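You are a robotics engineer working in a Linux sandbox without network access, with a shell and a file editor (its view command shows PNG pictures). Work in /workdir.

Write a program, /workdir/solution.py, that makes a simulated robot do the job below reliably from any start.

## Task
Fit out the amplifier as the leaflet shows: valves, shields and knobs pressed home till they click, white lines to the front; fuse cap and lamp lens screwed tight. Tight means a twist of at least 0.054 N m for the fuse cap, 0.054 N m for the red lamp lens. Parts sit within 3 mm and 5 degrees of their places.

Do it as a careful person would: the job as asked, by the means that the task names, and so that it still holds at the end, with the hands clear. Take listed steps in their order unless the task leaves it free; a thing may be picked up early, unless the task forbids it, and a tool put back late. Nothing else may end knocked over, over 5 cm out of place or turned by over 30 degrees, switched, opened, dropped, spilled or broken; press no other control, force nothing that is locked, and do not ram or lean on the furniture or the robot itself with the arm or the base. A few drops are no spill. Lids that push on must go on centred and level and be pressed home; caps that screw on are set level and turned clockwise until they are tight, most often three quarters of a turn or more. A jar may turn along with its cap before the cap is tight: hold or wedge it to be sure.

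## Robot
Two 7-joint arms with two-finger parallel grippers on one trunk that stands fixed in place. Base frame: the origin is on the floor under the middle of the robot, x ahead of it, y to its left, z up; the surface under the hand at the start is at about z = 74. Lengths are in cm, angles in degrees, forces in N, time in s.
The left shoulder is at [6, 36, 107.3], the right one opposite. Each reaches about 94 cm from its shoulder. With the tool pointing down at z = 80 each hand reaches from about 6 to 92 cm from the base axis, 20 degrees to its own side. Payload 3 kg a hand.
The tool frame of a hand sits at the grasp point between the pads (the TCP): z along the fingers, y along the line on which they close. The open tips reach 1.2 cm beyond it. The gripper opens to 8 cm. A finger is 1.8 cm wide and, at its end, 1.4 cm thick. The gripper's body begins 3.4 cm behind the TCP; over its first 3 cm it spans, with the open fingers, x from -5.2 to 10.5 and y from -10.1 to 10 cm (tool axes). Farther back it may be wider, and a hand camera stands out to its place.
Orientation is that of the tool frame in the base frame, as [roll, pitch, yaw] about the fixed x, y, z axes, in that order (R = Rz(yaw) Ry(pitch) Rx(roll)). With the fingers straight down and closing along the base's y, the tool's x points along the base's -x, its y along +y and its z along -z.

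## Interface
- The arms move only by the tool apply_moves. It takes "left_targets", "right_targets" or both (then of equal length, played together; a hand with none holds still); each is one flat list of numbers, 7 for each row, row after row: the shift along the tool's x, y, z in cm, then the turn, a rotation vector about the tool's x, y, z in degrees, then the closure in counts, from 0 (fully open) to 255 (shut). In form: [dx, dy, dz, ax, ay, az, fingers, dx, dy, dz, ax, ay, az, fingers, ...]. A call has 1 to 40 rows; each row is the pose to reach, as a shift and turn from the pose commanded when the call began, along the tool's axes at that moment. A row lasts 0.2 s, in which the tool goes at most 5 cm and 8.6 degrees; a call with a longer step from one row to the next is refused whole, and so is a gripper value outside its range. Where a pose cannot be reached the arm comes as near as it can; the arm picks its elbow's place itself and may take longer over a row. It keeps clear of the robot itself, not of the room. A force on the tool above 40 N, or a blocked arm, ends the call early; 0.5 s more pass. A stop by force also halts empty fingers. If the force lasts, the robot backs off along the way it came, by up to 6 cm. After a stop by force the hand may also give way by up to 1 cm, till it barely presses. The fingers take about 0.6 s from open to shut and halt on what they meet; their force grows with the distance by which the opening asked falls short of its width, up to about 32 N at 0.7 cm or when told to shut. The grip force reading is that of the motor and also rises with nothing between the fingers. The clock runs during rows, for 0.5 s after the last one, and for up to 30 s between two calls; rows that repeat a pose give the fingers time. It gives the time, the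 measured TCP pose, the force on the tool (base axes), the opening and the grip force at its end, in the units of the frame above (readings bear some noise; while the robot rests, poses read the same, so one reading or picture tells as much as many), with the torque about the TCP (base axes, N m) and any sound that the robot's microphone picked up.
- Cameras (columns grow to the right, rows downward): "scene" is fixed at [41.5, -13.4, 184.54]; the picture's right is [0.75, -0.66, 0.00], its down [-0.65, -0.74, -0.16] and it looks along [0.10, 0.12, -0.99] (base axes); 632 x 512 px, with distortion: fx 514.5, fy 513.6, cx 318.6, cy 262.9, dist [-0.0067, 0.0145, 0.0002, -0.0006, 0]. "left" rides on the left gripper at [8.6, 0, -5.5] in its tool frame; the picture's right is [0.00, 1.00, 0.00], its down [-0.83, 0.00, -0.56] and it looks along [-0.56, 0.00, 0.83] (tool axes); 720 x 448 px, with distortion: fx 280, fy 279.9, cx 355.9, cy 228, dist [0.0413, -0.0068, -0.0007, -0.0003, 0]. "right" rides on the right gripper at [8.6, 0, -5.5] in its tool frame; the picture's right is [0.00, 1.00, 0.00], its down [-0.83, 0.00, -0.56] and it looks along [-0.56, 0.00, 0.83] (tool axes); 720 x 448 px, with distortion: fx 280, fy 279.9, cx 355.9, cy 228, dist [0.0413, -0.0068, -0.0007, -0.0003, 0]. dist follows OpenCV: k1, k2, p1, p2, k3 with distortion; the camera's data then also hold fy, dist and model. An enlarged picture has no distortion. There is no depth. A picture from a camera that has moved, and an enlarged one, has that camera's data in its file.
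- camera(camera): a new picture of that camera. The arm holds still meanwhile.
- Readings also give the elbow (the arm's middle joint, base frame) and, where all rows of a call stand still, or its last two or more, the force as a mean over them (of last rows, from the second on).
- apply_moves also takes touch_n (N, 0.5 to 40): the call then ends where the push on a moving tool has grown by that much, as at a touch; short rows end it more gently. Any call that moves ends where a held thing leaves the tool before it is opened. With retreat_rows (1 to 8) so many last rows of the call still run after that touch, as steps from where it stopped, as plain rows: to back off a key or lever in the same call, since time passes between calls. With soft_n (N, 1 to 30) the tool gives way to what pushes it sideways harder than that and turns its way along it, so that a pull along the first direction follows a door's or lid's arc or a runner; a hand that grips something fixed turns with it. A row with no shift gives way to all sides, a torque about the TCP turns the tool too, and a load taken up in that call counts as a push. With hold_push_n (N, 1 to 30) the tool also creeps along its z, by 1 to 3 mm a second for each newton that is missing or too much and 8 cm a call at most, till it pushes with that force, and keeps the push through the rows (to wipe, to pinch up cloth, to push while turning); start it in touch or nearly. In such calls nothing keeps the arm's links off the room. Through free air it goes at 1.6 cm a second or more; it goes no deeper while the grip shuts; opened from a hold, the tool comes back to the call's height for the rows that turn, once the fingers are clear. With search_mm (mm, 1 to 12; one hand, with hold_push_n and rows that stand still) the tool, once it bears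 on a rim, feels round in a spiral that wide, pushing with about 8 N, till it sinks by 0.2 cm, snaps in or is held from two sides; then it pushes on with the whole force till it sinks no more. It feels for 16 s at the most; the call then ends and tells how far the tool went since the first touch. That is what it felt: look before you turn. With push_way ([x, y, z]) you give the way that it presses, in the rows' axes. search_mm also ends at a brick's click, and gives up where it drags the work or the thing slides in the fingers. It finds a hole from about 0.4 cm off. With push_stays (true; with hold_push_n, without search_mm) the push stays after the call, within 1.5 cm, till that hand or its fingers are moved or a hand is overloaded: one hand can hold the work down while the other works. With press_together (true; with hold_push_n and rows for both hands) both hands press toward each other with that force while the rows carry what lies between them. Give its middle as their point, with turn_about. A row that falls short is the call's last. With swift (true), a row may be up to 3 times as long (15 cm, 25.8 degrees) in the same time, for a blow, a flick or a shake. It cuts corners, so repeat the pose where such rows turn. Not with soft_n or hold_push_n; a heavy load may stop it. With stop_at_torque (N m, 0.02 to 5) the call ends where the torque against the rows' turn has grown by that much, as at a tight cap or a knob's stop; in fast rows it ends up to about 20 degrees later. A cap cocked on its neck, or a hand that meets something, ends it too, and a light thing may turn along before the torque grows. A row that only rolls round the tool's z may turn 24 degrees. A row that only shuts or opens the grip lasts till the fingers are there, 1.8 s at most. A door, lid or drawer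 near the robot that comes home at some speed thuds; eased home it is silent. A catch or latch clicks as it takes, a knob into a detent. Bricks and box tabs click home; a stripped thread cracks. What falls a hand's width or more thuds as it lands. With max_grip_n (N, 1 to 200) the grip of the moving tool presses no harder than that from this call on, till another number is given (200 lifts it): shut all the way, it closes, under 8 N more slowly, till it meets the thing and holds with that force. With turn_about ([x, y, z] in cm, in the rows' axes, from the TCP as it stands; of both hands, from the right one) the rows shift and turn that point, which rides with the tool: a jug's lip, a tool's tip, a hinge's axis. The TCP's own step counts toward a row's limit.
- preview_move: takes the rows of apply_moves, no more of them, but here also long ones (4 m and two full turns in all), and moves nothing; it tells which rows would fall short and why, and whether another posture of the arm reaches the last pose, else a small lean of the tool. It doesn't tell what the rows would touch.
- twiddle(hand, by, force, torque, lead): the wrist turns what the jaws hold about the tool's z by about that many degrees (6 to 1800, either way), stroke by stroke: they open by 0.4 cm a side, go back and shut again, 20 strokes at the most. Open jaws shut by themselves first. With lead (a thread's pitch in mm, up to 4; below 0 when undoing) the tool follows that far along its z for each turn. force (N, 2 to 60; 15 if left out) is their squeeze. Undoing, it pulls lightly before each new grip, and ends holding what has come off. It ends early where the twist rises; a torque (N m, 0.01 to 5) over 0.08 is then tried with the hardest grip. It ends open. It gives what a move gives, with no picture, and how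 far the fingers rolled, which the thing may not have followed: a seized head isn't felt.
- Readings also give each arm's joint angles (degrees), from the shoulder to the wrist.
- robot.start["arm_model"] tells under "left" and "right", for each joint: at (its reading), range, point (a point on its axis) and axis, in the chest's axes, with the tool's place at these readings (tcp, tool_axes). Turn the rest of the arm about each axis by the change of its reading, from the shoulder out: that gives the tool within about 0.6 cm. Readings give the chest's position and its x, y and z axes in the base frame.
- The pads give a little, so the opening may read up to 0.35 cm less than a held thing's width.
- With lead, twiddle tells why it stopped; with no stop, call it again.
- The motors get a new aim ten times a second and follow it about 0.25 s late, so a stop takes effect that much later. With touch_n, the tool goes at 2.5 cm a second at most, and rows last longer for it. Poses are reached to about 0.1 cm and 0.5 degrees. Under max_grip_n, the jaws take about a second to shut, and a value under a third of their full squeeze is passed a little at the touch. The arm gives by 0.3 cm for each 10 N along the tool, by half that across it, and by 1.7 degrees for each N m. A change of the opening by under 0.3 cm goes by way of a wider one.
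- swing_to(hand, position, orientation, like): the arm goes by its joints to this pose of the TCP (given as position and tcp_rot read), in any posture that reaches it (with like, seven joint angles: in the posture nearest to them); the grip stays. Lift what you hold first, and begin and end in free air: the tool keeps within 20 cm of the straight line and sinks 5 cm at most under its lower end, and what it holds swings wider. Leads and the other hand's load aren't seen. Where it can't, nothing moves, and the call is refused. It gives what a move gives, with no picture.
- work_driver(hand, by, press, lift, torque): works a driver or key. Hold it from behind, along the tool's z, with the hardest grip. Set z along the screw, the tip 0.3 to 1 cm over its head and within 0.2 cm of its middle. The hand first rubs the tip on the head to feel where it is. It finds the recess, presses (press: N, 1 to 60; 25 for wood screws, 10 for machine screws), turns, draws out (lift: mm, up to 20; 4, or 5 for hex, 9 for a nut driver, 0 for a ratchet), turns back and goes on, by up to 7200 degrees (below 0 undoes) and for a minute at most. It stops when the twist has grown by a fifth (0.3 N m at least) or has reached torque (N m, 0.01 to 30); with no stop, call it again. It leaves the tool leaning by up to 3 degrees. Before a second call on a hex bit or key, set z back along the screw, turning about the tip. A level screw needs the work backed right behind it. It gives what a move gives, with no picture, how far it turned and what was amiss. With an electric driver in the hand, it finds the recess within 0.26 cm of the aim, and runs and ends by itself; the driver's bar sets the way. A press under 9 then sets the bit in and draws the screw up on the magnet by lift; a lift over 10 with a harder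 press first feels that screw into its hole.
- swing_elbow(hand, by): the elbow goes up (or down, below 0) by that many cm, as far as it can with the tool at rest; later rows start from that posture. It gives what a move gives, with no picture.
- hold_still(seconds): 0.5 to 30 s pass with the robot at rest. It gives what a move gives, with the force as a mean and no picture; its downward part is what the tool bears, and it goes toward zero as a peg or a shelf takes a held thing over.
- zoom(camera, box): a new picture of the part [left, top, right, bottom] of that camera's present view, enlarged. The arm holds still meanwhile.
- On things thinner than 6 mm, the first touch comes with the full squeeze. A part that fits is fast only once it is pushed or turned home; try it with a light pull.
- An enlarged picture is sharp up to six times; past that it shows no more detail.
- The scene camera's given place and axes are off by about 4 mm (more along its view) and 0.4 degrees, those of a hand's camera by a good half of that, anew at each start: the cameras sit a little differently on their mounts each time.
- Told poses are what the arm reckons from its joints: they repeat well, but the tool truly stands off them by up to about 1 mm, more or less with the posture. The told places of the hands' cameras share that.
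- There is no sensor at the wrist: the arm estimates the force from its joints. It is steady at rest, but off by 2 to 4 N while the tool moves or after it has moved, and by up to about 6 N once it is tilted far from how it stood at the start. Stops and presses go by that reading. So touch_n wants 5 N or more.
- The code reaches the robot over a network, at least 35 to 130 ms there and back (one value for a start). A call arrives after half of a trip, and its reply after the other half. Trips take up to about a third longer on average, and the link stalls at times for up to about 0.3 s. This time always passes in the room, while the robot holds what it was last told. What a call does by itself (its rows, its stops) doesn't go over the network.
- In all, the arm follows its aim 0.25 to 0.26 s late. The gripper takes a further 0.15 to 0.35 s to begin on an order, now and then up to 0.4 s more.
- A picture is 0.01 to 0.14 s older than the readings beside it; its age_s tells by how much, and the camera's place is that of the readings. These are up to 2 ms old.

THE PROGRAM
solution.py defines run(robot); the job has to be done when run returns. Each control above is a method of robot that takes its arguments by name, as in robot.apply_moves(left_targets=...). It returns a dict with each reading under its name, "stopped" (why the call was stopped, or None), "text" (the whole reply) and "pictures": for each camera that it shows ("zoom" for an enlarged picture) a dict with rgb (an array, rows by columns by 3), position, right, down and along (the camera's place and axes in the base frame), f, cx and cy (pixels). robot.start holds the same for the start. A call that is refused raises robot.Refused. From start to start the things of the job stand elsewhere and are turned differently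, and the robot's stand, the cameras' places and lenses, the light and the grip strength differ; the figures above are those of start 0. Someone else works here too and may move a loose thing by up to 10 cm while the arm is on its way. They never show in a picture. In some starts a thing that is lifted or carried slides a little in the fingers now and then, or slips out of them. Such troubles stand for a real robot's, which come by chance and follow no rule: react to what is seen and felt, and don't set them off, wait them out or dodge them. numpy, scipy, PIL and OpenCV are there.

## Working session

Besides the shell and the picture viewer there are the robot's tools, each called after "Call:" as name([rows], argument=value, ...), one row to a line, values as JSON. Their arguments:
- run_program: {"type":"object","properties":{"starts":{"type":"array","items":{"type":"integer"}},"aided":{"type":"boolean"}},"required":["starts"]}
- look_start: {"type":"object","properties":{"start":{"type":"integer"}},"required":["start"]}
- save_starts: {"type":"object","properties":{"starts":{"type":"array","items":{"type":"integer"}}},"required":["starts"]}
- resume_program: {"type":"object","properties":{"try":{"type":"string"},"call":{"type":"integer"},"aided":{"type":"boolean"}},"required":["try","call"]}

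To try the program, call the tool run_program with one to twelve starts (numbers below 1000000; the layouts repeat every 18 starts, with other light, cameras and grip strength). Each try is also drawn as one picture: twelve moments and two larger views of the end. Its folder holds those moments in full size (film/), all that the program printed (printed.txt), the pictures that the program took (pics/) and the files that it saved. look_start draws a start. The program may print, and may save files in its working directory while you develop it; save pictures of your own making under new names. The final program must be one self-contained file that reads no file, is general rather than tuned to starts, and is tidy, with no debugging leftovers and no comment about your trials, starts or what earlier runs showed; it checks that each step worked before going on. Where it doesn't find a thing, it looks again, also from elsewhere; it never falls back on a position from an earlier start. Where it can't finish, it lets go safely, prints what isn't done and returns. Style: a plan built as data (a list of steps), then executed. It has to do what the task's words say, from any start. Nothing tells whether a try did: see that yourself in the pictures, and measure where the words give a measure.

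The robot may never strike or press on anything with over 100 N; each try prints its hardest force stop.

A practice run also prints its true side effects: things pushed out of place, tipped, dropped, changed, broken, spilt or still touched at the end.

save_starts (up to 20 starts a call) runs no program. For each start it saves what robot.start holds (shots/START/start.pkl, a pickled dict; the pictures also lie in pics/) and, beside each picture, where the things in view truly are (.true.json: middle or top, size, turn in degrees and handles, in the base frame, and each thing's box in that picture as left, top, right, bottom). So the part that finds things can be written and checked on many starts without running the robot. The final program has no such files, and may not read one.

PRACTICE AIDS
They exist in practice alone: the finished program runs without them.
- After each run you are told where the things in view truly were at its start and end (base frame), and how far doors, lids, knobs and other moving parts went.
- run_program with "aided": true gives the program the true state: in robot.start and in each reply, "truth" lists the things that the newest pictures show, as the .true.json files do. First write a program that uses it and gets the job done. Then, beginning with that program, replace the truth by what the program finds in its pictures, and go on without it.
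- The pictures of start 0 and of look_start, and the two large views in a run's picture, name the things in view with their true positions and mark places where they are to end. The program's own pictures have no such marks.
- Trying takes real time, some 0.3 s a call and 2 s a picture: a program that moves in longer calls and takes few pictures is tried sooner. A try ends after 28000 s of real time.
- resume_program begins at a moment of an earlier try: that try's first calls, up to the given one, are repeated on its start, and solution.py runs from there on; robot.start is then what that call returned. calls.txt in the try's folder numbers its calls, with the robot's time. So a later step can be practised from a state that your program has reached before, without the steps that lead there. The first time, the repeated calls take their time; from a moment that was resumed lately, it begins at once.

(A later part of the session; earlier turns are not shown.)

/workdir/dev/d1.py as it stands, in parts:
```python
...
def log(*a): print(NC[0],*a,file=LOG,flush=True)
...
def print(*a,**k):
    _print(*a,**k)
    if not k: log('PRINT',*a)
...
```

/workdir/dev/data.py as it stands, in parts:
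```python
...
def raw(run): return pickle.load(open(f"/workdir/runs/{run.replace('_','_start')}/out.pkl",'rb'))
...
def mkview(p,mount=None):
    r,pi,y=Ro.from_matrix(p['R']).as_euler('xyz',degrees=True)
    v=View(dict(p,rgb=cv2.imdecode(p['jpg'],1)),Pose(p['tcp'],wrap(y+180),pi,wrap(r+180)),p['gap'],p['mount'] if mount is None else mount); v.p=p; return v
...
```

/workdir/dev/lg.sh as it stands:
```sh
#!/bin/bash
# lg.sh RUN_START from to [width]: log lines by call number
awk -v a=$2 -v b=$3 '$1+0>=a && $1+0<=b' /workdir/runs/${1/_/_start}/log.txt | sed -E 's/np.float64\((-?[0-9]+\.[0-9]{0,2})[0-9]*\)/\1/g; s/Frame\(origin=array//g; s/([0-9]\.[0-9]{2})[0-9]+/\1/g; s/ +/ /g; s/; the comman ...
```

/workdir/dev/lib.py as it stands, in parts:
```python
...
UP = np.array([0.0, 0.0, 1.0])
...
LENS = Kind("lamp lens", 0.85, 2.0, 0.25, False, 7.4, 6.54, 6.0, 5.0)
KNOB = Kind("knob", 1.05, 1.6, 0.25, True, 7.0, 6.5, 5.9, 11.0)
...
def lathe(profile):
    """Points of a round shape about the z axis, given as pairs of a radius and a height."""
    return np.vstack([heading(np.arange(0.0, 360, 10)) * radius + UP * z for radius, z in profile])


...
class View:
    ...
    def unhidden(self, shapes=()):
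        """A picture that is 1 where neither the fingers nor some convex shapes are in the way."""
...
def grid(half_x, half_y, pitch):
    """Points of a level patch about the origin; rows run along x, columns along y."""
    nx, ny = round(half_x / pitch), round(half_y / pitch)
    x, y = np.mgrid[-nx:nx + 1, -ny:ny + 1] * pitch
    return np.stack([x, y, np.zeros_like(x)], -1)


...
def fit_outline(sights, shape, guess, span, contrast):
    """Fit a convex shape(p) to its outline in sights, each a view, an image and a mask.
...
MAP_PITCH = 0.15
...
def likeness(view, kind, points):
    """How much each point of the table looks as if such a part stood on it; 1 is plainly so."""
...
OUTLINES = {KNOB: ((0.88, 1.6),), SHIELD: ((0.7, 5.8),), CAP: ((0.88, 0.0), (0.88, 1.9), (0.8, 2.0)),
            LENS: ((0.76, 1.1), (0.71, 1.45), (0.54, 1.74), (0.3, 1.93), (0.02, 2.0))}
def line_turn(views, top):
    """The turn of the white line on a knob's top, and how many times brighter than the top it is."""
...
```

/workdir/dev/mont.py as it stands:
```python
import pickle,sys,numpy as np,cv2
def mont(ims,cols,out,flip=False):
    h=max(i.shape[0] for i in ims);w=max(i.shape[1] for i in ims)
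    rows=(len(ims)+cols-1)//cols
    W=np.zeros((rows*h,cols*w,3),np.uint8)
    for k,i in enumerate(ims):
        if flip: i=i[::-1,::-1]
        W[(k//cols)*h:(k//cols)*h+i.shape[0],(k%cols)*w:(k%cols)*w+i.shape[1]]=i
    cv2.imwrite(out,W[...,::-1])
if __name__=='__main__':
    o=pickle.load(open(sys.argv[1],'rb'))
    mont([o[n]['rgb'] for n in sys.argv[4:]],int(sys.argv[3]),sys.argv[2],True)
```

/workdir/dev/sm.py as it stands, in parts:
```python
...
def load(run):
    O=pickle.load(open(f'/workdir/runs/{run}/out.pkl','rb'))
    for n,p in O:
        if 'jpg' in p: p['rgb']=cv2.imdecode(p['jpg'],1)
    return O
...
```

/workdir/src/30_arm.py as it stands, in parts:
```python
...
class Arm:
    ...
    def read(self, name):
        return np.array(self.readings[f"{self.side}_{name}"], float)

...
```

```bash
cd /workdir; tail -qn1 runs/027_*/log.txt; python3 - <<'EOF'
import pickle,glob
for n in range(18):
    s=pickle.load(open(f'/workdir/shots/{n}/start.pkl','rb')); print(n,s['left_position'],s['left_tcp_rot'],s['left_elbow'],s['right_position'])
EOF
for s in 40 42 44 46; do grep -n -E "RAISE|stopped" runs/027_start$s/log.txt | grep -v "torque grew" | cut -c1-200; done
```

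```text
1316 MEM 362 CPU 112
1234 MEM 306 CPU 73
1271 MEM 317 CPU 118
1169 MEM 304 CPU 77
1298 MEM 363 CPU 119
1 MEM 141 CPU 2
1305 MEM 319 CPU 85
1254 MEM 300 CPU 103
0 [64.42, 22.52, 110.23] [180.0, 0.0, -180.0] [18.21, 33.6, 137.5] [46.96, -24.6, 101.91]
1 [59.27, 17.47, 105.16] [180.0, 0.0, -180.0] [15.79, 32.79, 138.3] [61.81, -22.84, 110.71]
2 [57.04, 31.01, 103.8] [-180.0, 0.0, -180.0] [12.1, 35.3, 139.41] [62.48, -21.79, 110.99]
3 [54.1, 29.15, 108.7] [180.0, 0.0, 180.0] [7.79, 35.31, 139.91] [58.02, -18.98, 103.64]
4 [66.08, 22.54, 106.82] [-180.0, 0.0, -180.0] [20.31, 33.3, 136.5] [57.24, -37.08, 111.6]
5 [54.98, 31.38, 106.03] [-180.0, 0.0, -180.0] [9.31, 35.39, 139.81] [52.35, -18.19, 111.1]
6 [53.15, 17.95, 104.88] [180.0, 0.0, -179.9] [10.49, 33.9, 139.59] [50.29, -20.98, 111.73]
7 [57.03, 21.78, 111.99] [180.0, 0.0, 180.0] [11.19, 34.29, 139.5] [52.16, -19.66, 105.67]
8 [47.7, 24.46, 107.1] [-179.9, 0.0, 180.0] [2.81, 35.21, 139.79] [53.8, -12.83, 107.16]
9 [48.91, 30.03, 109.67] [180.0, 0.0, 180.0] [2.3, 35.6, 139.69] [61.55, -19.99, 110.95]
10 [61.54, 32.13, 102.23] [180.0, 0.0, 180.0] [16.6, 35.2, 138.19] [62.69, -30.18, 108.95]
11 [62.48, 26.53, 106.13] [180.0, 0.0, 180.0] [16.68, 34.31, 138.11] [66.25, -21.33, 104.01]
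12 [54.59, 35.28, 109.84] [180.0, 0.0, 179.9] [7.69, 35.9, 139.9] [58.0, -15.05, 111.18]
13 [49.07, 18.08, 104.15] [180.0, 0.0, -179.9] [7.18, 34.68, 139.92] [61.74, -26.22, 103.42]
14 [61.44, 19.36, 104.58] [-179.9, -0.1, -179.8] [17.39, 32.89, 137.7] [57.5, -19.5, 109.44]
15 [61.52, 20.5, 106.38] [180.0, 0.0, 180.0] [16.82, 33.21, 138.0] [60.11, -28.83, 101.59]
16 [52.66, 20.05, 110.73] [-180.0, 0.0, 180.0] [7.82, 34.61, 139.89] [60.49, -26.93, 108.2]
17 [54.92, 17.97, 108.22] [180.0, -0.1, -179.9] [11.1, 33.91, 139.51] [61.84, -30.07, 107.01]
86:593   RAISE none can be reached
145:1147    ! ["stopped in row 5 (right hand): the force on the tool changed by as much as was asked; the commanded pose now lies on the row's line, as far along as the tool got"]
146:1147   RAISE the hand met something on its way down
112:968   RAISE it is not where it was seen
60:416    ! ['stopped in row 1 (left hand): the force on the tool passed its limit at 40 N (the readings are from after the stop); the commanded pose is now the measured one']
63:432    ! ["stopped in row 3 (left hand): the force on the tool changed by as much as was asked; the commanded pose now lies on the row's line, as far along as the tool got"]
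101:918   RAISE it is not seen in its place
```

```bash
cd /workdir && cat runs/027_start45/log.txt | cut -c1-250; cat runs/027_start45/calls.txt; export OMP_NUM_THREADS=1 OPENBLAS_NUM_THREADS=1; FAST=1 timeout 100 python3 dev/mock.py 9; dev/lg.sh 027_40 585 700 200; echo; dev/lg.sh 027_42 1120 1230 200
```

```text
0   RAISE the left hand has no free way
0 PRINT Looking again: the left hand has no free way.
0   RAISE the left hand has no free way
0 PRINT Looking again: the left hand has no free way.
0   RAISE the left hand has no free way
0 PRINT Looking again: the left hand has no free way.
0   RAISE the things of the job were not found
0 PRINT Stopped: the things of the job were not found.
1   RAISE the left hand has no free way
1 PRINT Not done: preamp valve, preamp valve, preamp valve, shield, shield, shield, power valve, power valve, rectifier, fuse, fuse cap, lamp lens, knob, knob, knob, knob, knob
1 MEM 141 CPU 2
1 5.3 s apply_moves
All parts are fitted.
9 clock 1351 {'swings': 4, 'wall': 24.1, 'over': {}} MB 230
585 ease [-0.02 0.04 0. ] [2. 1. 1.] [1. 1. 1.]
593 RAISE none can be reached
593 PRINT Trouble with the fuse cap: none can be reached.
633 AGAIN 63 [([70.98, -5.96, 74.02]), yaw=0.15), ([70.99, -6.02, 73.98]), yaw=-0.14)] ([62.27, 17.3 , 74. ]), yaw=26.06)
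646 EXAMINE 68 fuse c[87.8 5.8 75. ] turn 0 tilt 0 => -0.11 fuse c[87.48 5.29 74.98] turn 4 tilt 85 []
648 SWING l [27. 58. -8. 53. 3. 59. 22.] [11. 31. 11. 83. -7. 67. 24.] 13s strain 0.0
660 SWING r [-27. 57. 28. 67. -15. 61. -83.] [ -5. 20. 0. 99. -0. 62. -63.] 5s strain 0.0
663 EXAMINE 73 fuse c[ 82.25 -43.55 75. ] turn 0 tilt 0 => 1.16 fuse c[ 82.76 -44.64 75. ] turn 0 tilt 0 []
663 FETCH fuse cap right m2.0 [ 82.76 -44.64 74. ] turn 0 yaw -65>40 lean 20 roll 0 open 2.7 tilt 0>0 -> [ 64.12 -20.18 81.22] t=1011
678 gap 1.67 29.8 [ 17. 67. -30. 72. 14. 38. 61.]
684 joints [ -2. 26. 17. 128. 11. 10. -38.]

1123 ! ['heard: snap']
1124 ! ['heard: pop']
1131 ! ['heard: snap']
1133 push True 0.11[0 -0 4] 0.02[1 -1 7]* 0.02[0 -1 9] 0.02[-1 -3 13] end 0.02
1134 ease [ 0.06 -0.02 0.52] [-1. -2. 8.] [ 1. 0. -1.]
1142 TURN -0.50 True []
1142 FETCH knob right m2.2 [ 58.85 -25.1 74. ] turn -14 yaw 41>0 lean 0 roll 0 open 3.0 tilt 0>0 -> [ 43.96 -35.94 73.9 ] t=1776
1147 ! ["stopped in row 5 (right hand): the force on the tool changed by as much as was asked; the commanded pose now lies on the row's line, as far along as the tool got"]
1147 RAISE the hand met something on its way down
1147 PRINT Trouble with the knob: the hand met something on its way down.
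1150 SWING r [ 45. 22. -33. 129. 21. 34. -33.] [ 10. -18. 0. 146. -0. 52. -1.] 5s strain 0.0
1189 AGAIN 82 [([65.92, -0.94, 73.97]), yaw=-0.03), ([65.94, -0.93, 73.9 ]), yaw=0.02)] ([61.89, 27.46, 74. ]), yaw=12.58)
1198 SWING r [ -0. 12. 11. 140. -14. 19. 23.] [ 9. -22. 0. 149. 0. 52. 10.] 5s strain 0.0
1204 EXAMINE 87 knob[ 58.96 -25.22 74.8 ] turn -25 tilt 0 => 1.07 knob[ 58.96 -25.22 74.8 ] turn -21 tilt 0 []
1204 FETCH knob right m2.2 [ 58.96 -25.22 74. ] turn -21 yaw 44>0 lean 0 roll 0 open 3.0 tilt 0>0 -> [ 43.96 -35.94 73.9 ] t=1902
1217 gap 1.99 42.3 [ 21. 34. -8. 126. 14. 21. -38.]
1225 push False 0.13[-1 -0 6] end 0.13
1227 FETCH knob right m1.8 [ 43.96 -35.94 73.9 ] turn -65 yaw -70>-5 lean 15 roll 0 open 3.0 tilt 0>0 -> [59.02 -5.74 79.87] t=1942
```

```bash
cd /workdir && dev/lg.sh 027_46 380 470 260; echo; dev/lg.sh 027_46 870 1030 200; echo; dev/lg.sh 027_44 960 1060 200
```

```text
395 ! ['heard: snap']
397 push True 0.85[1 0 4] 0.62[1 0 5] 0.58[1 1 7] 0.53[0 1 9] 0.49[-0 1 10] 0.45[-1 1 12] 0.41[0 2 13] 0.36[0 2 15] 0.01[0 2 11]* -0.00[-1 2 14] -0.00[-2 2 16] end -0.00
398 ease [ 0.11 -0.02 1. ] [-5. 5. 20.] [-3. 2. 6.]
404 TURN 0.12 True []
404 FETCH power valve left m2.2 [83.14 36.62 74.4 ] turn 11 yaw 41>30 lean 10 roll 0 open 3.9 tilt 0>0 -> [70.41 -4.41 79.71] t=586
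407 sight 1.07 [0.11 0. 0. ]
411 gap 2.89 34.3 [ 17. 57. -23. 74. 17. 46. 35.]
416 ! ['stopped in row 1 (left hand): the force on the tool passed its limit at 40 N (the readings are from after the stop)']
422 joints [ 48. 49. -20. 74. 7. 55. 61.]
429 push False 2.43[-2 1 7] 2.38[-1 0 8] 2.26[-1 0 9] end 2.26
432 ! ["stopped in row 3 (left hand): the force on the tool changed by as much as was asked; the commanded pose now lies on the row's line, as far along as the tool got"]
447 ! ['heard: snap']
449 push True 2.27[1 1 -12]* 2.27[1 1 -10] 2.27[-0 2 -8] 2.27[-0 2 -5] 2.26[-1 1 4] 1.43[2 -1 -7] 1.43[2 -1 -6] 0.93[3 1 0]* 0.92[1 2 6] end 0.92
450 ease [0.03 0.04 1.2 ] [-0. 3. 21.] [ 4. -1. 4.]
456 TURN -0.62 True []
456 FETCH rectifier left m2.0 [69.37 34.06 74.4 ] turn 11 yaw -49>-60 lean 10 roll 0 open 3.9 tilt 0>0 -> [ 70.43 -10.11 79.71] t=651
459 sight 1.39 [ 0.21 -0.11 0. ]
470 gap 2.86 33.9 [ -1. 35. 3. 113. 14. 26. -60.]

882 gap 2.0 33.6 [ 14. 35. -3. 124. 29. 13. -55.]
893 joints [ 52. 58. -12. 68. 10. 46. 14.]
911 push False 0.85[2 0 4] 0.39[4 1 2] 0.02[3 1 4] -0.02[3 0 5] -0.10[2 -1 6] -0.10[1 -2 9] -0.10[1 -1 12] end -0.10
912 ease [0.09 0.06 0.6 ] [ 1. -1. 13.] [ 3. -1. 6.]
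918 RAISE it is not seen in its place
918 PRINT Trouble with the knob: it is not seen in its place.
938 SWING r [ 45. 47. -28. 75. 32. 68. 62.] [ 25. 15. 0. 107. -0. 59. 62.] 5s strain 0.0
958 AGAIN 69 [([71.01, 3.99, 74.03]), yaw=0.14), ([70.99, 4. , 74.01]), yaw=0.16)] ([71.65, 28.38, 74. ]), yaw=10.56)
971 EXAMINE 74 knob[64.07 17.97 80.73] turn 0 tilt 0 => 1.16 knob[64.07 18.05 80.41] turn -31 tilt 0 []
971 FETCH knob left m2.2 [64.07 18.05 79.61] turn -31 yaw -196>-165 lean -5 roll 0 open 3.0 tilt 0>0 -> [64.05 17.98 79.91] t=1527
986 gap 1.95 33.9 [ -0. 33. 16. 117. -20. 27. -164.]
997 joints [ 7. 30. 11. 117. -17. 30. -134.]
1013 ! ['heard: snap']
1015 push True -0.22[4 -0 4] -0.33[2 -0 6]* -0.33[1 -0 8] -0.33[-1 1 11] end -0.33
1016 ease [0.02 0.03 0.37] [-3. 2. 14.] [-2. 2. 9.]
1017 ! ['heard: pop']
1023 TURN 7.99 False []

960 push False -0.06[0 2 6] end -0.06
962 FETCH knob left m1.2 [44.03 -8.08 74. ] turn 20 yaw -160>-180 lean 0 roll 0 open 3.0 tilt 0>0 -> [59.07 18.25 79.9 ] t=1534
964 SWING r [ 62. 25. -23. 137. 30. 26. 13.] [ 24. -23. -0. 151. 0. 52. 24.] 11s strain 0.0
968 RAISE it is not where it was seen
968 PRINT Trouble with the knob: it is not where it was seen.
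1009 AGAIN 73 [([65.99, 8.99, 74.01]), yaw=0.01), ([65.99, 8.97, 74. ]), yaw=0.12)] ([66.95, 34.88, 74. ]), yaw=-0.66)
1022 EXAMINE 78 knob[44.03 -8.08 74.8 ] turn 20 tilt 0 => 0.00 knob[42.45 -7.41 76.25] turn 232 tilt 92 []
1035 EXAMINE 83 knob[38.9 -7.1 74.8] turn 0 tilt 0 => 1.12 knob[38.98 -7.17 74.8 ] turn 10 tilt 0 []
1035 FETCH knob left m1.5 [38.98 -7.17 74. ] turn 10 yaw -170>-180 lean 0 roll 0 open 3.0 tilt 0>0 -> [59.07 18.25 79.9 ] t=1707
1051 gap 1.92 38.0 [ 52. 33. 1. 126. -1. 21. -111.]
```

```bash
cd /workdir && for f in runs/027_*/log.txt; do awk -v f=${f:14:2} '/FETCH/{k=$3; if(s!="")print s; s=""; if(k=="knob" && $0~/79\.|80\./){match($0,/yaw [^ ]+ lean [^ ]+/); s=f " " $4 " " substr($0,RSTART,RLENGTH)}} s!=""{ if(/snap/)s=s" S"; if(/pop/)s=s" pop+"($1-pc); if(/ push /){pc=$1; s=s" |"$NF}; if(/ease/){gsub(/\. /," ");gsub(/\.\]/,"]");gsub(/ +/," "); n=split($0,a,"["); s=s" ["a[3]"["a[4]}; if(/TURN/)s=s sprintf(" T%.1f",$3)} END{print s}' $f; done | cut -c1-330
```

```text
40 right yaw 176>190 lean 0 S |-0.01 [-2 -3 9] [ 1 -0 2] pop+2 T0.7 S pop+29 S |-0.08 [-1 -2 11] [-2 -1 4] pop+2 T-1.8 S |-0.02 [ 0 -1 10] [-2 -1 4] T0.5
40 right yaw 159>180 lean 0 S |-0.04 [-3 -2 11] [ 0 -0 4] T0.2
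40 right yaw 158>180 lean 0 S |-0.01 [-1 -2 9] [ 1 -2 5] T1.0
40 right yaw 12>10 lean 5 S |0.04 pop+1 [-2 -0 9] [-0 1 4] T1.5 S pop+20 S |-0.01 [-2 -2 11] [0 0 3] T0.5
40 right yaw 2>-15 lean 10 S |0.02 [ 1 2 11] [1 3 5] pop+2 T-0.0 S pop+19 S |-0.09 [-4 0 10] [0 1 6] T-0.0
41 left yaw -233>-195 lean 0 S |-0.05 [-7 2 13] [-2 -1 4] T0.5
41 right yaw 193>190 lean 0 S |-0.06 [-1 -3 5] [ 1 -1 0] T-0.0
41 right yaw 149>180 lean 0 S |-0.14 [-4 -5 8] [-2 -2 2] T-0.3
41 right yaw 160>185 lean 5 S |-0.12 pop+1 [-6 -2 8] [-3 0 0] T-0.0 S pop+21 S |-0.06 [-2 -5 9] [-1 -2 3] pop+2 T-0.8 S pop+22 S |0.01 [-3 -3 6] [-2 -1 3] T0.5
41 right yaw 109>0 lean 15 S |-0.08 [-1 -1 6] [-0 0 -2] T-0.3
42 right yaw -25>-40 lean 0 S |0.03 [-3 0 9] [1 2 3] T-1.0
42 right yaw 176>180 lean 0 S |-0.02 [-11 -5 11] [-6 1 3] T0.5
42 right yaw 169>185 lean 0 S |0.02 [-3 -3 12] [ 1 -2 6] pop+2 T-0.5 S pop+21 S |-0.04 [-4 -1 7] [-3 -1 4] T-0.3
42 right yaw 88>10 lean 10 S |0.09 [ 0 -2 9] [-1 -1 6] pop+2 T1.5 S pop+13 S |0.02 [-1 -2 8] [ 1 0 -1] T-0.5
42 right yaw -70>-5 lean 15 S |-0.12 [ 1 -4 11] [ 3 -2 3] T-0.5
43 right yaw 110>160 lean 0 S |-0.04 [-6 0 11] [-2 0 5] T-19.5 pop+20 S |0.00 [-4 -2 12] [1 3 3] T0.7
43 right yaw -67>180 lean 0 S |-0.04 [-9 -2 13] [-5 -0 4] T-0.3
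43 right yaw 182>180 lean 0 S |-0.02 [-4 -1 9] [-2 1 5] T0.7
43 right yaw 164>185 lean 5 S |0.04 [-3 -1 10] [-0 0 4] T2.5
43 right yaw -25>5 lean 15 S |0.02 [-3 -1 9] [-1 -1 3] T0.7
44 left yaw -30>-45 lean 0 S |0.07 [-5 3 8] [-5 3 2] T-2.3
44 right yaw 186>0 lean -5 |-0.06
44 left yaw -160>-180 lean 0
44 left yaw -170>-180 lean 0 S |-0.01 [-8 4 9] [-5 3 3] T0.5
44 right yaw 194>170 lean 0 S |-0.06 pop+1 [-4 -3 8] [2 0 1] T-1.3 S pop+20 S |-0.10 [-4 -3 8] [ 0 -0 2] T-0.0
44 right yaw 65>190 lean 0 S |-0.01 [-5 -2 9] [0 0 2] T1.0
44 right yaw -60>0 lean 15 S |-0.03 [ 0 -1 9] [-1 0 5] T-0.0

46 right yaw 39>25 lean 10 |-0.10 [ 1 -1 13] [ 3 -1 6]
46 left yaw -196>-165 lean -5 S |-0.33 [-3 2 14] [-2 2 9] pop+2 T8.0 S |-0.02 [-6 2 10] [-4 2 7] T-0.0
46 right yaw 144>180 lean -5 |1.39 |1.38 S |0.35 [ 0 -1 13] [-1 1 4] T0.5
46 right yaw 142>180 lean 0 S |-0.07 [-4 -1 10] [-2 0 5] T1.0
46 right yaw 189>195 lean -5 S |-0.08 [-8 -4 14] [-2 -1 4] T-0.5
46 right yaw -70>5 lean 15 S |0.03 [-0 -1 12] [-2 -3 7] pop+2 T0.5 S pop+19 S |-0.05 [-4 -1 11] [-0 -0 6] T1.0
47 right yaw 182>160 lean 0 S |-0.08 [-4 -2 6] [-1 0 0] T2.2
47 right yaw 137>180 lean 0 S |-0.03 [-10 -4 11] [-5 -0 -1] T1.0
47 right yaw 45>15 lean 5 S |-0.05 [-3 -5 6] [-1 -3 2] T1.0
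47 right yaw 130>185 lean 5 S |0.00 [-4 -2 10] [ 1 -0 4] T-0.3
47 right yaw 5>-15 lean 5 S |-0.05 [-4 -4 11] [-1 -2 5] pop+2 T-2.8 S |-0.01 [1 0 9] [ 0 -1 5] T0.2
```

```bash
cd /workdir/dev && cat sm.py data.py | head -60; python3 - <<'EOF'
import pickle
for s,lo,hi in (('42',1142,1147),('46',895,919)):
    O=pickle.load(open(f'/workdir/runs/027_start{s}/out.pkl','rb'))
    print([(i,t) for i,(t,d) in enumerate(O) if t!='state' and lo<=int(t.split()[-1])<=hi])
EOF
```

```text
# montage of snaps: sm.py cols scale RUN:idx,idx|RUN:name ...
import sys,pickle,cv2,numpy as np
from mont import mont
def load(run):
    O=pickle.load(open(f'/workdir/runs/{run}/out.pkl','rb'))
    for n,p in O:
        if 'jpg' in p: p['rgb']=cv2.imdecode(p['jpg'],1)
    return O
if __name__=='__main__':
    s=float(sys.argv[2]); ims=[]
    for a in sys.argv[3:]:
        run,sel=a.split(':'); O=load(run.replace('_','_start'))
        I=[int(i) for i in sel.split(',')] if sel[-1].isdigit() else [i for i,o in enumerate(O) if any(w in o[0] for w in sel.split(','))]
        for i in I:
            im=O[i][1]['rgb'][::-1,::-1].astype(float); im=np.clip(im/np.percentile(im,85)*150,0,255).astype(np.uint8)
            im=cv2.resize(im,(int(720*s),int(448*s)),interpolation=cv2.INTER_AREA); cv2.putText(im,f'{run} {i} {O[i][0]}',(3,14),0,.45,(0,255,0),1); ims.append(im)
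    mont(ims,int(sys.argv[1]),'/workdir/v/a.png')
import pickle,cv2,numpy as np,glob,functools
from scipy.spatial.transform import Rotation as Ro
from lib import *
np.set_printoptions(precision=2,suppress=True,linewidth=200)
K={k.name:k for k in (PREAMP,SHIELD,POWER,RECTIFIER,FUSE,CAP,LENS,KNOB)}
TN={PREAMP:'small preamp valve',SHIELD:'valve shield',POWER:'black power valve',RECTIFIER:'red rectifier valve',FUSE:'fuse',CAP:'fuse cap',LENS:'red lamp lens',KNOB:'cream knob'}
@functools.lru_cache(4)
def raw(run): return pickle.load(open(f"/workdir/runs/{run.replace('_','_start')}/out.pkl",'rb'))
def runs(p): return sorted(f.split('/')[-2].replace('start','') for f in glob.glob(f'/workdir/runs/{p}_start*/out.pkl'))
def mkview(p,mount=None):
    r,pi,y=Ro.from_matrix(p['R']).as_euler('xyz',degrees=True)
    v=View(dict(p,rgb=cv2.imdecode(p['jpg'],1)),Pose(p['tcp'],wrap(y+180),pi,wrap(r+180)),p['gap'],p['mount'] if mount is None else mount); v.p=p; return v
def room_of(s):
    return Room(Frame(*s["amp"]),Frame(*s["rack"]),Frame(*s["leaflet"]),Frame(*s["amp"]).at(0,59.5,0),[Part(K[n],f,t,0.,ft) for n,f,t,ft in s['parts']])
def show(v,s=1):
    return cv2.resize(np.clip(v.pixels*v.gain*150,0,255).astype(np.uint8),None,fx=s,fy=s,interpolation=cv2.INTER_AREA)
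def arms(run):
    st=pickle.load(open('/workdir/shots/0/start.pkl','rb')); return [Arm(None,s,dict(st)) for s in ('right','left')]
[(67, 'line knob 1142'), (68, 'pre knob 1145')]
[(55, 'line knob 918')]
```

```bash
cd /workdir && python3 - <<'EOF'
import re,glob
R=[]
for f in sorted(glob.glob('/workdir/runs/02[2347]_*/log.txt')):
    L=open(f).read().split('\n'); k=None
    for i,l in enumerate(L):
        if 'FETCH' in l: k=l.split()[2]; g=''
        if ' gap ' in l and k: g=l.split()[3]
        if k=='knob' and 'push True' in l:
            n=int(l.split()[0]); pop=[int(x.split()[0])-n for x in L[i+1:i+4] if 'pop' in x and int(x.split()[0])-n<4]
            S=re.findall(r'(-?[\d.]+)\[(\S+) (\S+) (\S+)\](\*?)',l); j=[a for a,s in enumerate(S) if s[4]]
            if j: j=j[-1]; R.append((bool(pop),f[14:25],g,' '.join('%s:%s%s'%(s[0],s[3],s[4]) for s in S[max(j-1,0):]),'lat',S[-1][1],S[-1][2],pop))
P=[r for r in R if r[0]]; N=[r for r in R if not r[0]]
for r in P+N[-32:]: print(*r[1:])
EOF
cd dev; python3 sm.py 2 .7 027_42:68 027_46:55
```

```text
022_start10 24.9 0.06:4 -0.01:5* -0.01:8 lat 3 0 [1]
022_start2/ 27.1 0.26:1 0.00:6* -0.01:6 lat -6 -3 [2]
022_start6/ 34.8 0.01:4 -0.07:7* -0.07:10 lat -6 -4 [1]
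022_start7/ 22.2 0.17:5 0.08:5* 0.08:8 lat 2 -2 [2]
024_start26 24.7 0.01:6* 0.01:9 0.01:13 lat -4 3 [2]
024_start26 24.7 -0.03:5* -0.03:6 -0.04:10 lat -3 2 [2]
027_start40 30.4 -0.01:3* -0.01:7 -0.01:8 lat -4 -2 [2]
027_start40 30.4 -0.09:6* -0.08:8* -0.08:11 lat -3 -2 [2]
027_start40 30.2 0.04:1* 0.04:6 0.04:8 lat -2 -1 [1]
027_start40 29.9 0.02:4* 0.02:7 0.02:11 lat 0 0 [2]
027_start41 26.6 -0.11:5* -0.12:6 -0.12:10 lat -5 -3 [1]
027_start41 26.6 0.05:4 -0.06:6* -0.06:8 -0.06:12 lat -1 -3 [2]
027_start42 42.3 0.02:3* 0.02:6 0.02:10 lat -2 -2 [2]
027_start42 42.1 0.31:1 0.09:2* 0.09:6 0.09:8 lat 2 -3 [2]
027_start44 37.6 -0.06:4* -0.06:7 -0.06:7 lat -4 -3 [1]
027_start46 33.9 -0.22:4 -0.33:6* -0.33:8 -0.33:11 lat -1 1 [2]
027_start46 33.8 0.03:3* 0.03:6 0.03:10 lat -0 -1 [2]
027_start47 20.7 -0.04:6* -0.04:7 -0.05:11 lat -4 -2 [2]
027_start40 29.9 -0.09:3* -0.09:8 -0.09:10 lat -4 -0 []
027_start41 26.6 -0.05:5* -0.05:8 -0.05:13 lat -5 4 []
027_start41 26.8 -0.05:4* -0.06:4 -0.06:7 lat -1 -3 []
027_start41 27.0 -0.13:3* -0.14:5 -0.14:9 lat -5 -5 []
027_start41 26.6 0.01:4* 0.01:5 0.01:8 lat -1 0 []
027_start41 27.4 -0.08:5* -0.08:6 -0.08:9 lat 0 -0 []
027_start42 42.7 0.04:3* 0.04:7 0.03:8 lat -3 0 []
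027_start42 42.1 0.09:2 -0.01:5* -0.01:7 -0.02:11 lat -10 -4 []
027_start42 42.3 0.01:6* -0.04:5 -0.04:8 lat -2 -2 []
027_start42 42.1 0.11:4 0.02:7* 0.02:9 0.02:13 lat -1 -3 []
027_start42 42.3 -0.04:4 -0.12:6* -0.12:10 -0.12:12 lat 2 -3 []
027_start43 39.3 0.06:5 -0.02:7* -0.03:10 -0.04:11 lat -5 -1 []
027_start43 39.3 0.00:6* 0.00:8 0.00:11 lat -3 -3 []
027_start43 39.6 0.08:4 -0.02:7* -0.03:9 -0.04:14 lat -9 -3 []
027_start43 39.0 0.90:4 -0.01:5* -0.01:7 -0.02:9 lat -3 -1 []
027_start43 38.9 0.05:5* 0.04:7 0.04:9 lat -2 -2 []
027_start43 38.7 0.02:5* 0.02:6 0.02:10 lat -3 -3 []
027_start44 37.4 0.07:2* 0.07:5 0.07:7 lat -4 3 []
027_start44 38.0 0.09:4 -0.01:4* -0.01:6 -0.01:11 lat -9 3 []
027_start44 37.6 -0.09:4* -0.10:6 -0.10:10 lat -3 -3 []
027_start44 37.9 0.06:4 -0.01:5* -0.01:8 -0.01:10 lat -6 -3 []
027_start44 38.3 -0.03:3* -0.03:6 -0.03:9 lat -1 -2 []
027_start46 33.9 -0.01:3* -0.01:5 -0.02:9 lat -3 1 []
027_start46 33.9 0.44:6 0.35:7* 0.35:10 0.35:13 lat 2 -1 []
027_start46 33.7 0.03:4 -0.06:4* -0.07:8 -0.07:10 lat -4 -3 []
027_start46 34.0 -0.01:5 -0.08:8* -0.09:10 -0.08:13 lat -8 -6 []
027_start46 33.8 -0.04:6* -0.05:8 -0.05:11 lat -2 -2 []
027_start47 19.8 -0.07:2* -0.07:5 -0.08:7 lat -2 -2 []
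027_start47 20.4 0.07:4 -0.02:7* -0.03:8 -0.03:12 lat -8 -4 []
027_start47 19.7 -0.05:2* -0.05:4 -0.05:8 lat -2 -3 []
027_start47 19.8 0.00:4* 0.00:7 0.00:11 lat -4 -2 []
027_start47 20.7 0.00:6* 0.00:7 -0.01:11 lat -1 -1 []
```

View /workdir/v/a.png

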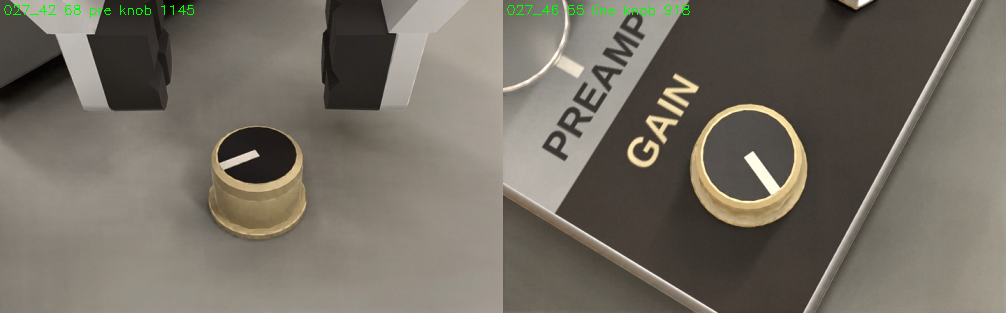

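```bash
cd /workdir/dev && export OMP_NUM_THREADS=1 OPENBLAS_NUM_THREADS=1 && cat > t30.py <<'EOF'
from data import *
import lib
def dbg(view,kind,near,reach):
    points = grid(reach + 2.0, reach + 2.0, MAP_PITCH) + near
    scores = cv2.GaussianBlur(likeness(view, kind, points), (0, 0), 1.0)
    scores[np.linalg.norm(points - near, axis=-1) > reach] = 0
    rough = points[np.unravel_index(scores.argmax(), scores.shape)]
    shape = rough + lathe(OUTLINES[kind])
    sights = [(view, view.red if kind is LENS else -view.shade, view.unhidden())]
    shift, share = fit_outline(sights, lambda p: shape + (*p, 0), np.zeros(2), 0.3, 0.15)
    foot = rough + (*shift, 0)
    print('score %.2f'%scores.max(),rough,shift,share,foot,line_turn([view], foot + UP * kind.height)); c=len(scores)//2; print((scores[c-5:c+6,c-5:c+6]*100).astype(int))
dbg(mkview(raw('027_42')[68][1]),KNOB,np.array([58.85,-25.1,74]),1.6)
dbg(mkview(raw('027_46')[55][1]),KNOB,np.array([64.07,17.97,79.93]),.5)
EOF
python3 t30.py
```

```text
score 0.93 [ 58.85 -25.25  74.  ] [0.11 0.03] 0.9583333333333334 [ 58.96 -25.22  74.  ] (-25.000000000000007, np.float64(7.003558761232261))
[[ 0  0  0  0  0  0  0  0  0  0  0]
 [ 0  0  0  1  1  1  0  0  0  0  0]
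 [ 0  1  3  8 10  8  4  0  0  0  0]
 [ 1  5 14 28 35 29 13  3  0  0  0]
 [ 2 10 30 58 71 56 27  8  1  0  0]
 [ 2 14 42 79 93 73 39 13  2  0  0]
 [ 2 13 41 75 90 75 42 14  2  0  0]
 [ 1  7 26 51 65 56 32 10  1  0  0]
 [ 0  2 10 23 31 27 14  4  0  0  0]
 [ 0  0  2  6  9  8  3  1  0  0  0]
 [ 0  0  0  1  1  1  0  0  0  0  0]]
score 0.20 [64.07 18.12 79.93] [ 0.06 -0.11] 0.9583333333333334 [64.13 18.01 79.93] (-23.250000000000004, np.float64(3.1520223735551727))
[[ 0  0  0  0  0  0  0  0  0  0  0]
 [ 0  0  0  0  0  0  0  0  0  0  0]
 [ 0  0  0  0  0  0  0  0  0  0  0]
 [ 0  0  0  0  0  3  4  2  0  0  0]
 [ 0  0  0  0  3 10 14  8  2  0  0]
 [ 0  0  0  1  5 15 20 12  3  0  0]
 [ 0  0  0  0  4 10 12  7  1  0  0]
 [ 0  0  0  0  1  3  3  1  0  0  0]
 [ 0  0  0  0  0  0  0  0  0  0  0]
 [ 0  0  0  0  0  0  0  0  0  0  0]
 [ 0  0  0  0  0  0  0  0  0  0  0]]
```

Call:
save_starts(starts=[45,900,901,902,903,904,905,906,907,908,909,910,911,912,913,914,915,916,917,918])

```text
shots/45: start.pkl, pics/000_scene.true.json, pics/000_right.true.json, pics/000_left.true.json
shots/900: start.pkl, pics/000_scene.true.json, pics/000_right.true.json, pics/000_left.true.json
shots/901: start.pkl, pics/000_scene.true.json, pics/000_right.true.json, pics/000_left.true.json
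shots/902: start.pkl, pics/000_scene.true.json, pics/000_right.true.json, pics/000_left.true.json
shots/903: start.pkl, pics/000_scene.true.json, pics/000_right.true.json, pics/000_left.true.json
shots/904: start.pkl, pics/000_scene.true.json, pics/000_right.true.json, pics/000_left.true.json
shots/905: start.pkl, pics/000_scene.true.json, pics/000_right.true.json, pics/000_left.true.json
shots/906: start.pkl, pics/000_scene.true.json, pics/000_right.true.json, pics/000_left.true.json
shots/907: start.pkl, pics/000_scene.true.json, pics/000_right.true.json, pics/000_left.true.json
shots/908: start.pkl, pics/000_scene.true.json, pics/000_right.true.json, pics/000_left.true.json
shots/909: start.pkl, pics/000_scene.true.json, pics/000_right.true.json, pics/000_left.true.json
shots/910: start.pkl, pics/000_scene.true.json, pics/000_right.true.json, pics/000_left.true.json
shots/911: start.pkl, pics/000_scene.true.json, pics/000_right.true.json, pics/000_left.true.json
shots/912: start.pkl, pics/000_scene.true.json, pics/000_right.true.json, pics/000_left.true.json
shots/913: start.pkl, pics/000_scene.true.json, pics/000_right.true.json, pics/000_left.true.json
shots/914: start.pkl, pics/000_scene.true.json, pics/000_right.true.json, pics/000_left.true.json
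shots/915: start.pkl, pics/000_scene.true.json, pics/000_right.true.json, pics/000_left.true.json
shots/916: start.pkl, pics/000_scene.true.json, pics/000_right.true.json, pics/000_left.true.json
shots/917: start.pkl, pics/000_scene.true.json, pics/000_right.true.json, pics/000_left.true.json
shots/918: start.pkl, pics/000_scene.true.json, pics/000_right.true.json, pics/000_left.true.json
```

```bash
cd /workdir && python3 - <<'EOF'
import pickle,glob
for n in [45]+list(range(900,919)):
    s=pickle.load(open(f'/workdir/shots/{n}/start.pkl','rb')); print(n,n%18,s['left_position'],s['left_elbow'][1],s['right_position'],s['chest position'])
EOF
```

```text
45 9 [50.31, 38.18, 104.63] 35.91 [40.76, -4.83, 109.01] [0.0, 0.03, 107.3]
900 0 [49.78, 16.46, 108.21] 34.69 [58.89, -23.87, 101.26] [0.01, 0.01, 107.31]
901 1 [53.22, 25.28, 103.61] 34.69 [50.98, -24.7, 105.03] [-0.01, 0.02, 107.3]
902 2 [52.94, 24.9, 103.93] 34.8 [58.66, -17.4, 109.83] [0.0, 0.0, 107.29]
903 3 [63.47, 25.99, 101.37] 34.0 [60.65, -20.58, 109.69] [0.01, 0.0, 107.31]
904 4 [57.19, 17.61, 102.47] 32.92 [32.29, -68.73, 102.85] [-0.01, 0.01, 107.29]
905 5 [59.54, 32.68, 109.04] 35.59 [55.78, -22.28, 102.87] [-0.01, -0.0, 107.31]
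906 6 [56.57, 27.26, 108.83] 35.02 [62.35, -22.78, 111.85] [-0.02, -0.02, 107.3]
907 7 [59.36, 24.83, 108.72] 34.4 [51.55, -29.76, 105.94] [0.01, -0.01, 107.3]
908 8 [53.76, 27.1, 104.03] 35.0 [53.4, -23.2, 105.02] [0.0, -0.0, 107.31]
909 9 [53.03, 32.93, 101.44] 35.41 [55.03, -9.25, 110.32] [0.01, 0.01, 107.3]
910 10 [49.73, 22.13, 101.5] 34.71 [48.84, -16.43, 109.22] [0.01, -0.01, 107.3]
911 11 [49.62, 16.78, 111.81] 34.87 [58.02, -19.54, 111.44] [0.0, -0.01, 107.29]
912 12 [43.59, 33.93, 109.64] 36.3 [40.65, -5.87, 110.69] [-0.0, -0.0, 107.3]
913 13 [55.07, 15.59, 101.46] 32.7 [63.54, -26.55, 110.35] [-0.0, 0.02, 107.29]
914 14 [58.01, 18.79, 104.22] 33.19 [63.37, -25.95, 105.32] [-0.01, 0.0, 107.3]
915 15 [58.94, 22.3, 105.56] 33.88 [49.1, -27.12, 101.23] [-0.01, 0.02, 107.31]
916 16 [53.86, 22.95, 104.5] 34.4 [63.8, -25.5, 103.65] [0.01, -0.01, 107.29]
917 17 [60.3, 25.46, 106.25] 34.31 [49.39, -18.6, 101.33] [-0.0, 0.01, 107.29]
918 0 [57.33, 27.05, 108.56] 34.89 [58.72, -22.83, 103.27] [-0.01, 0.0, 107.31]
```

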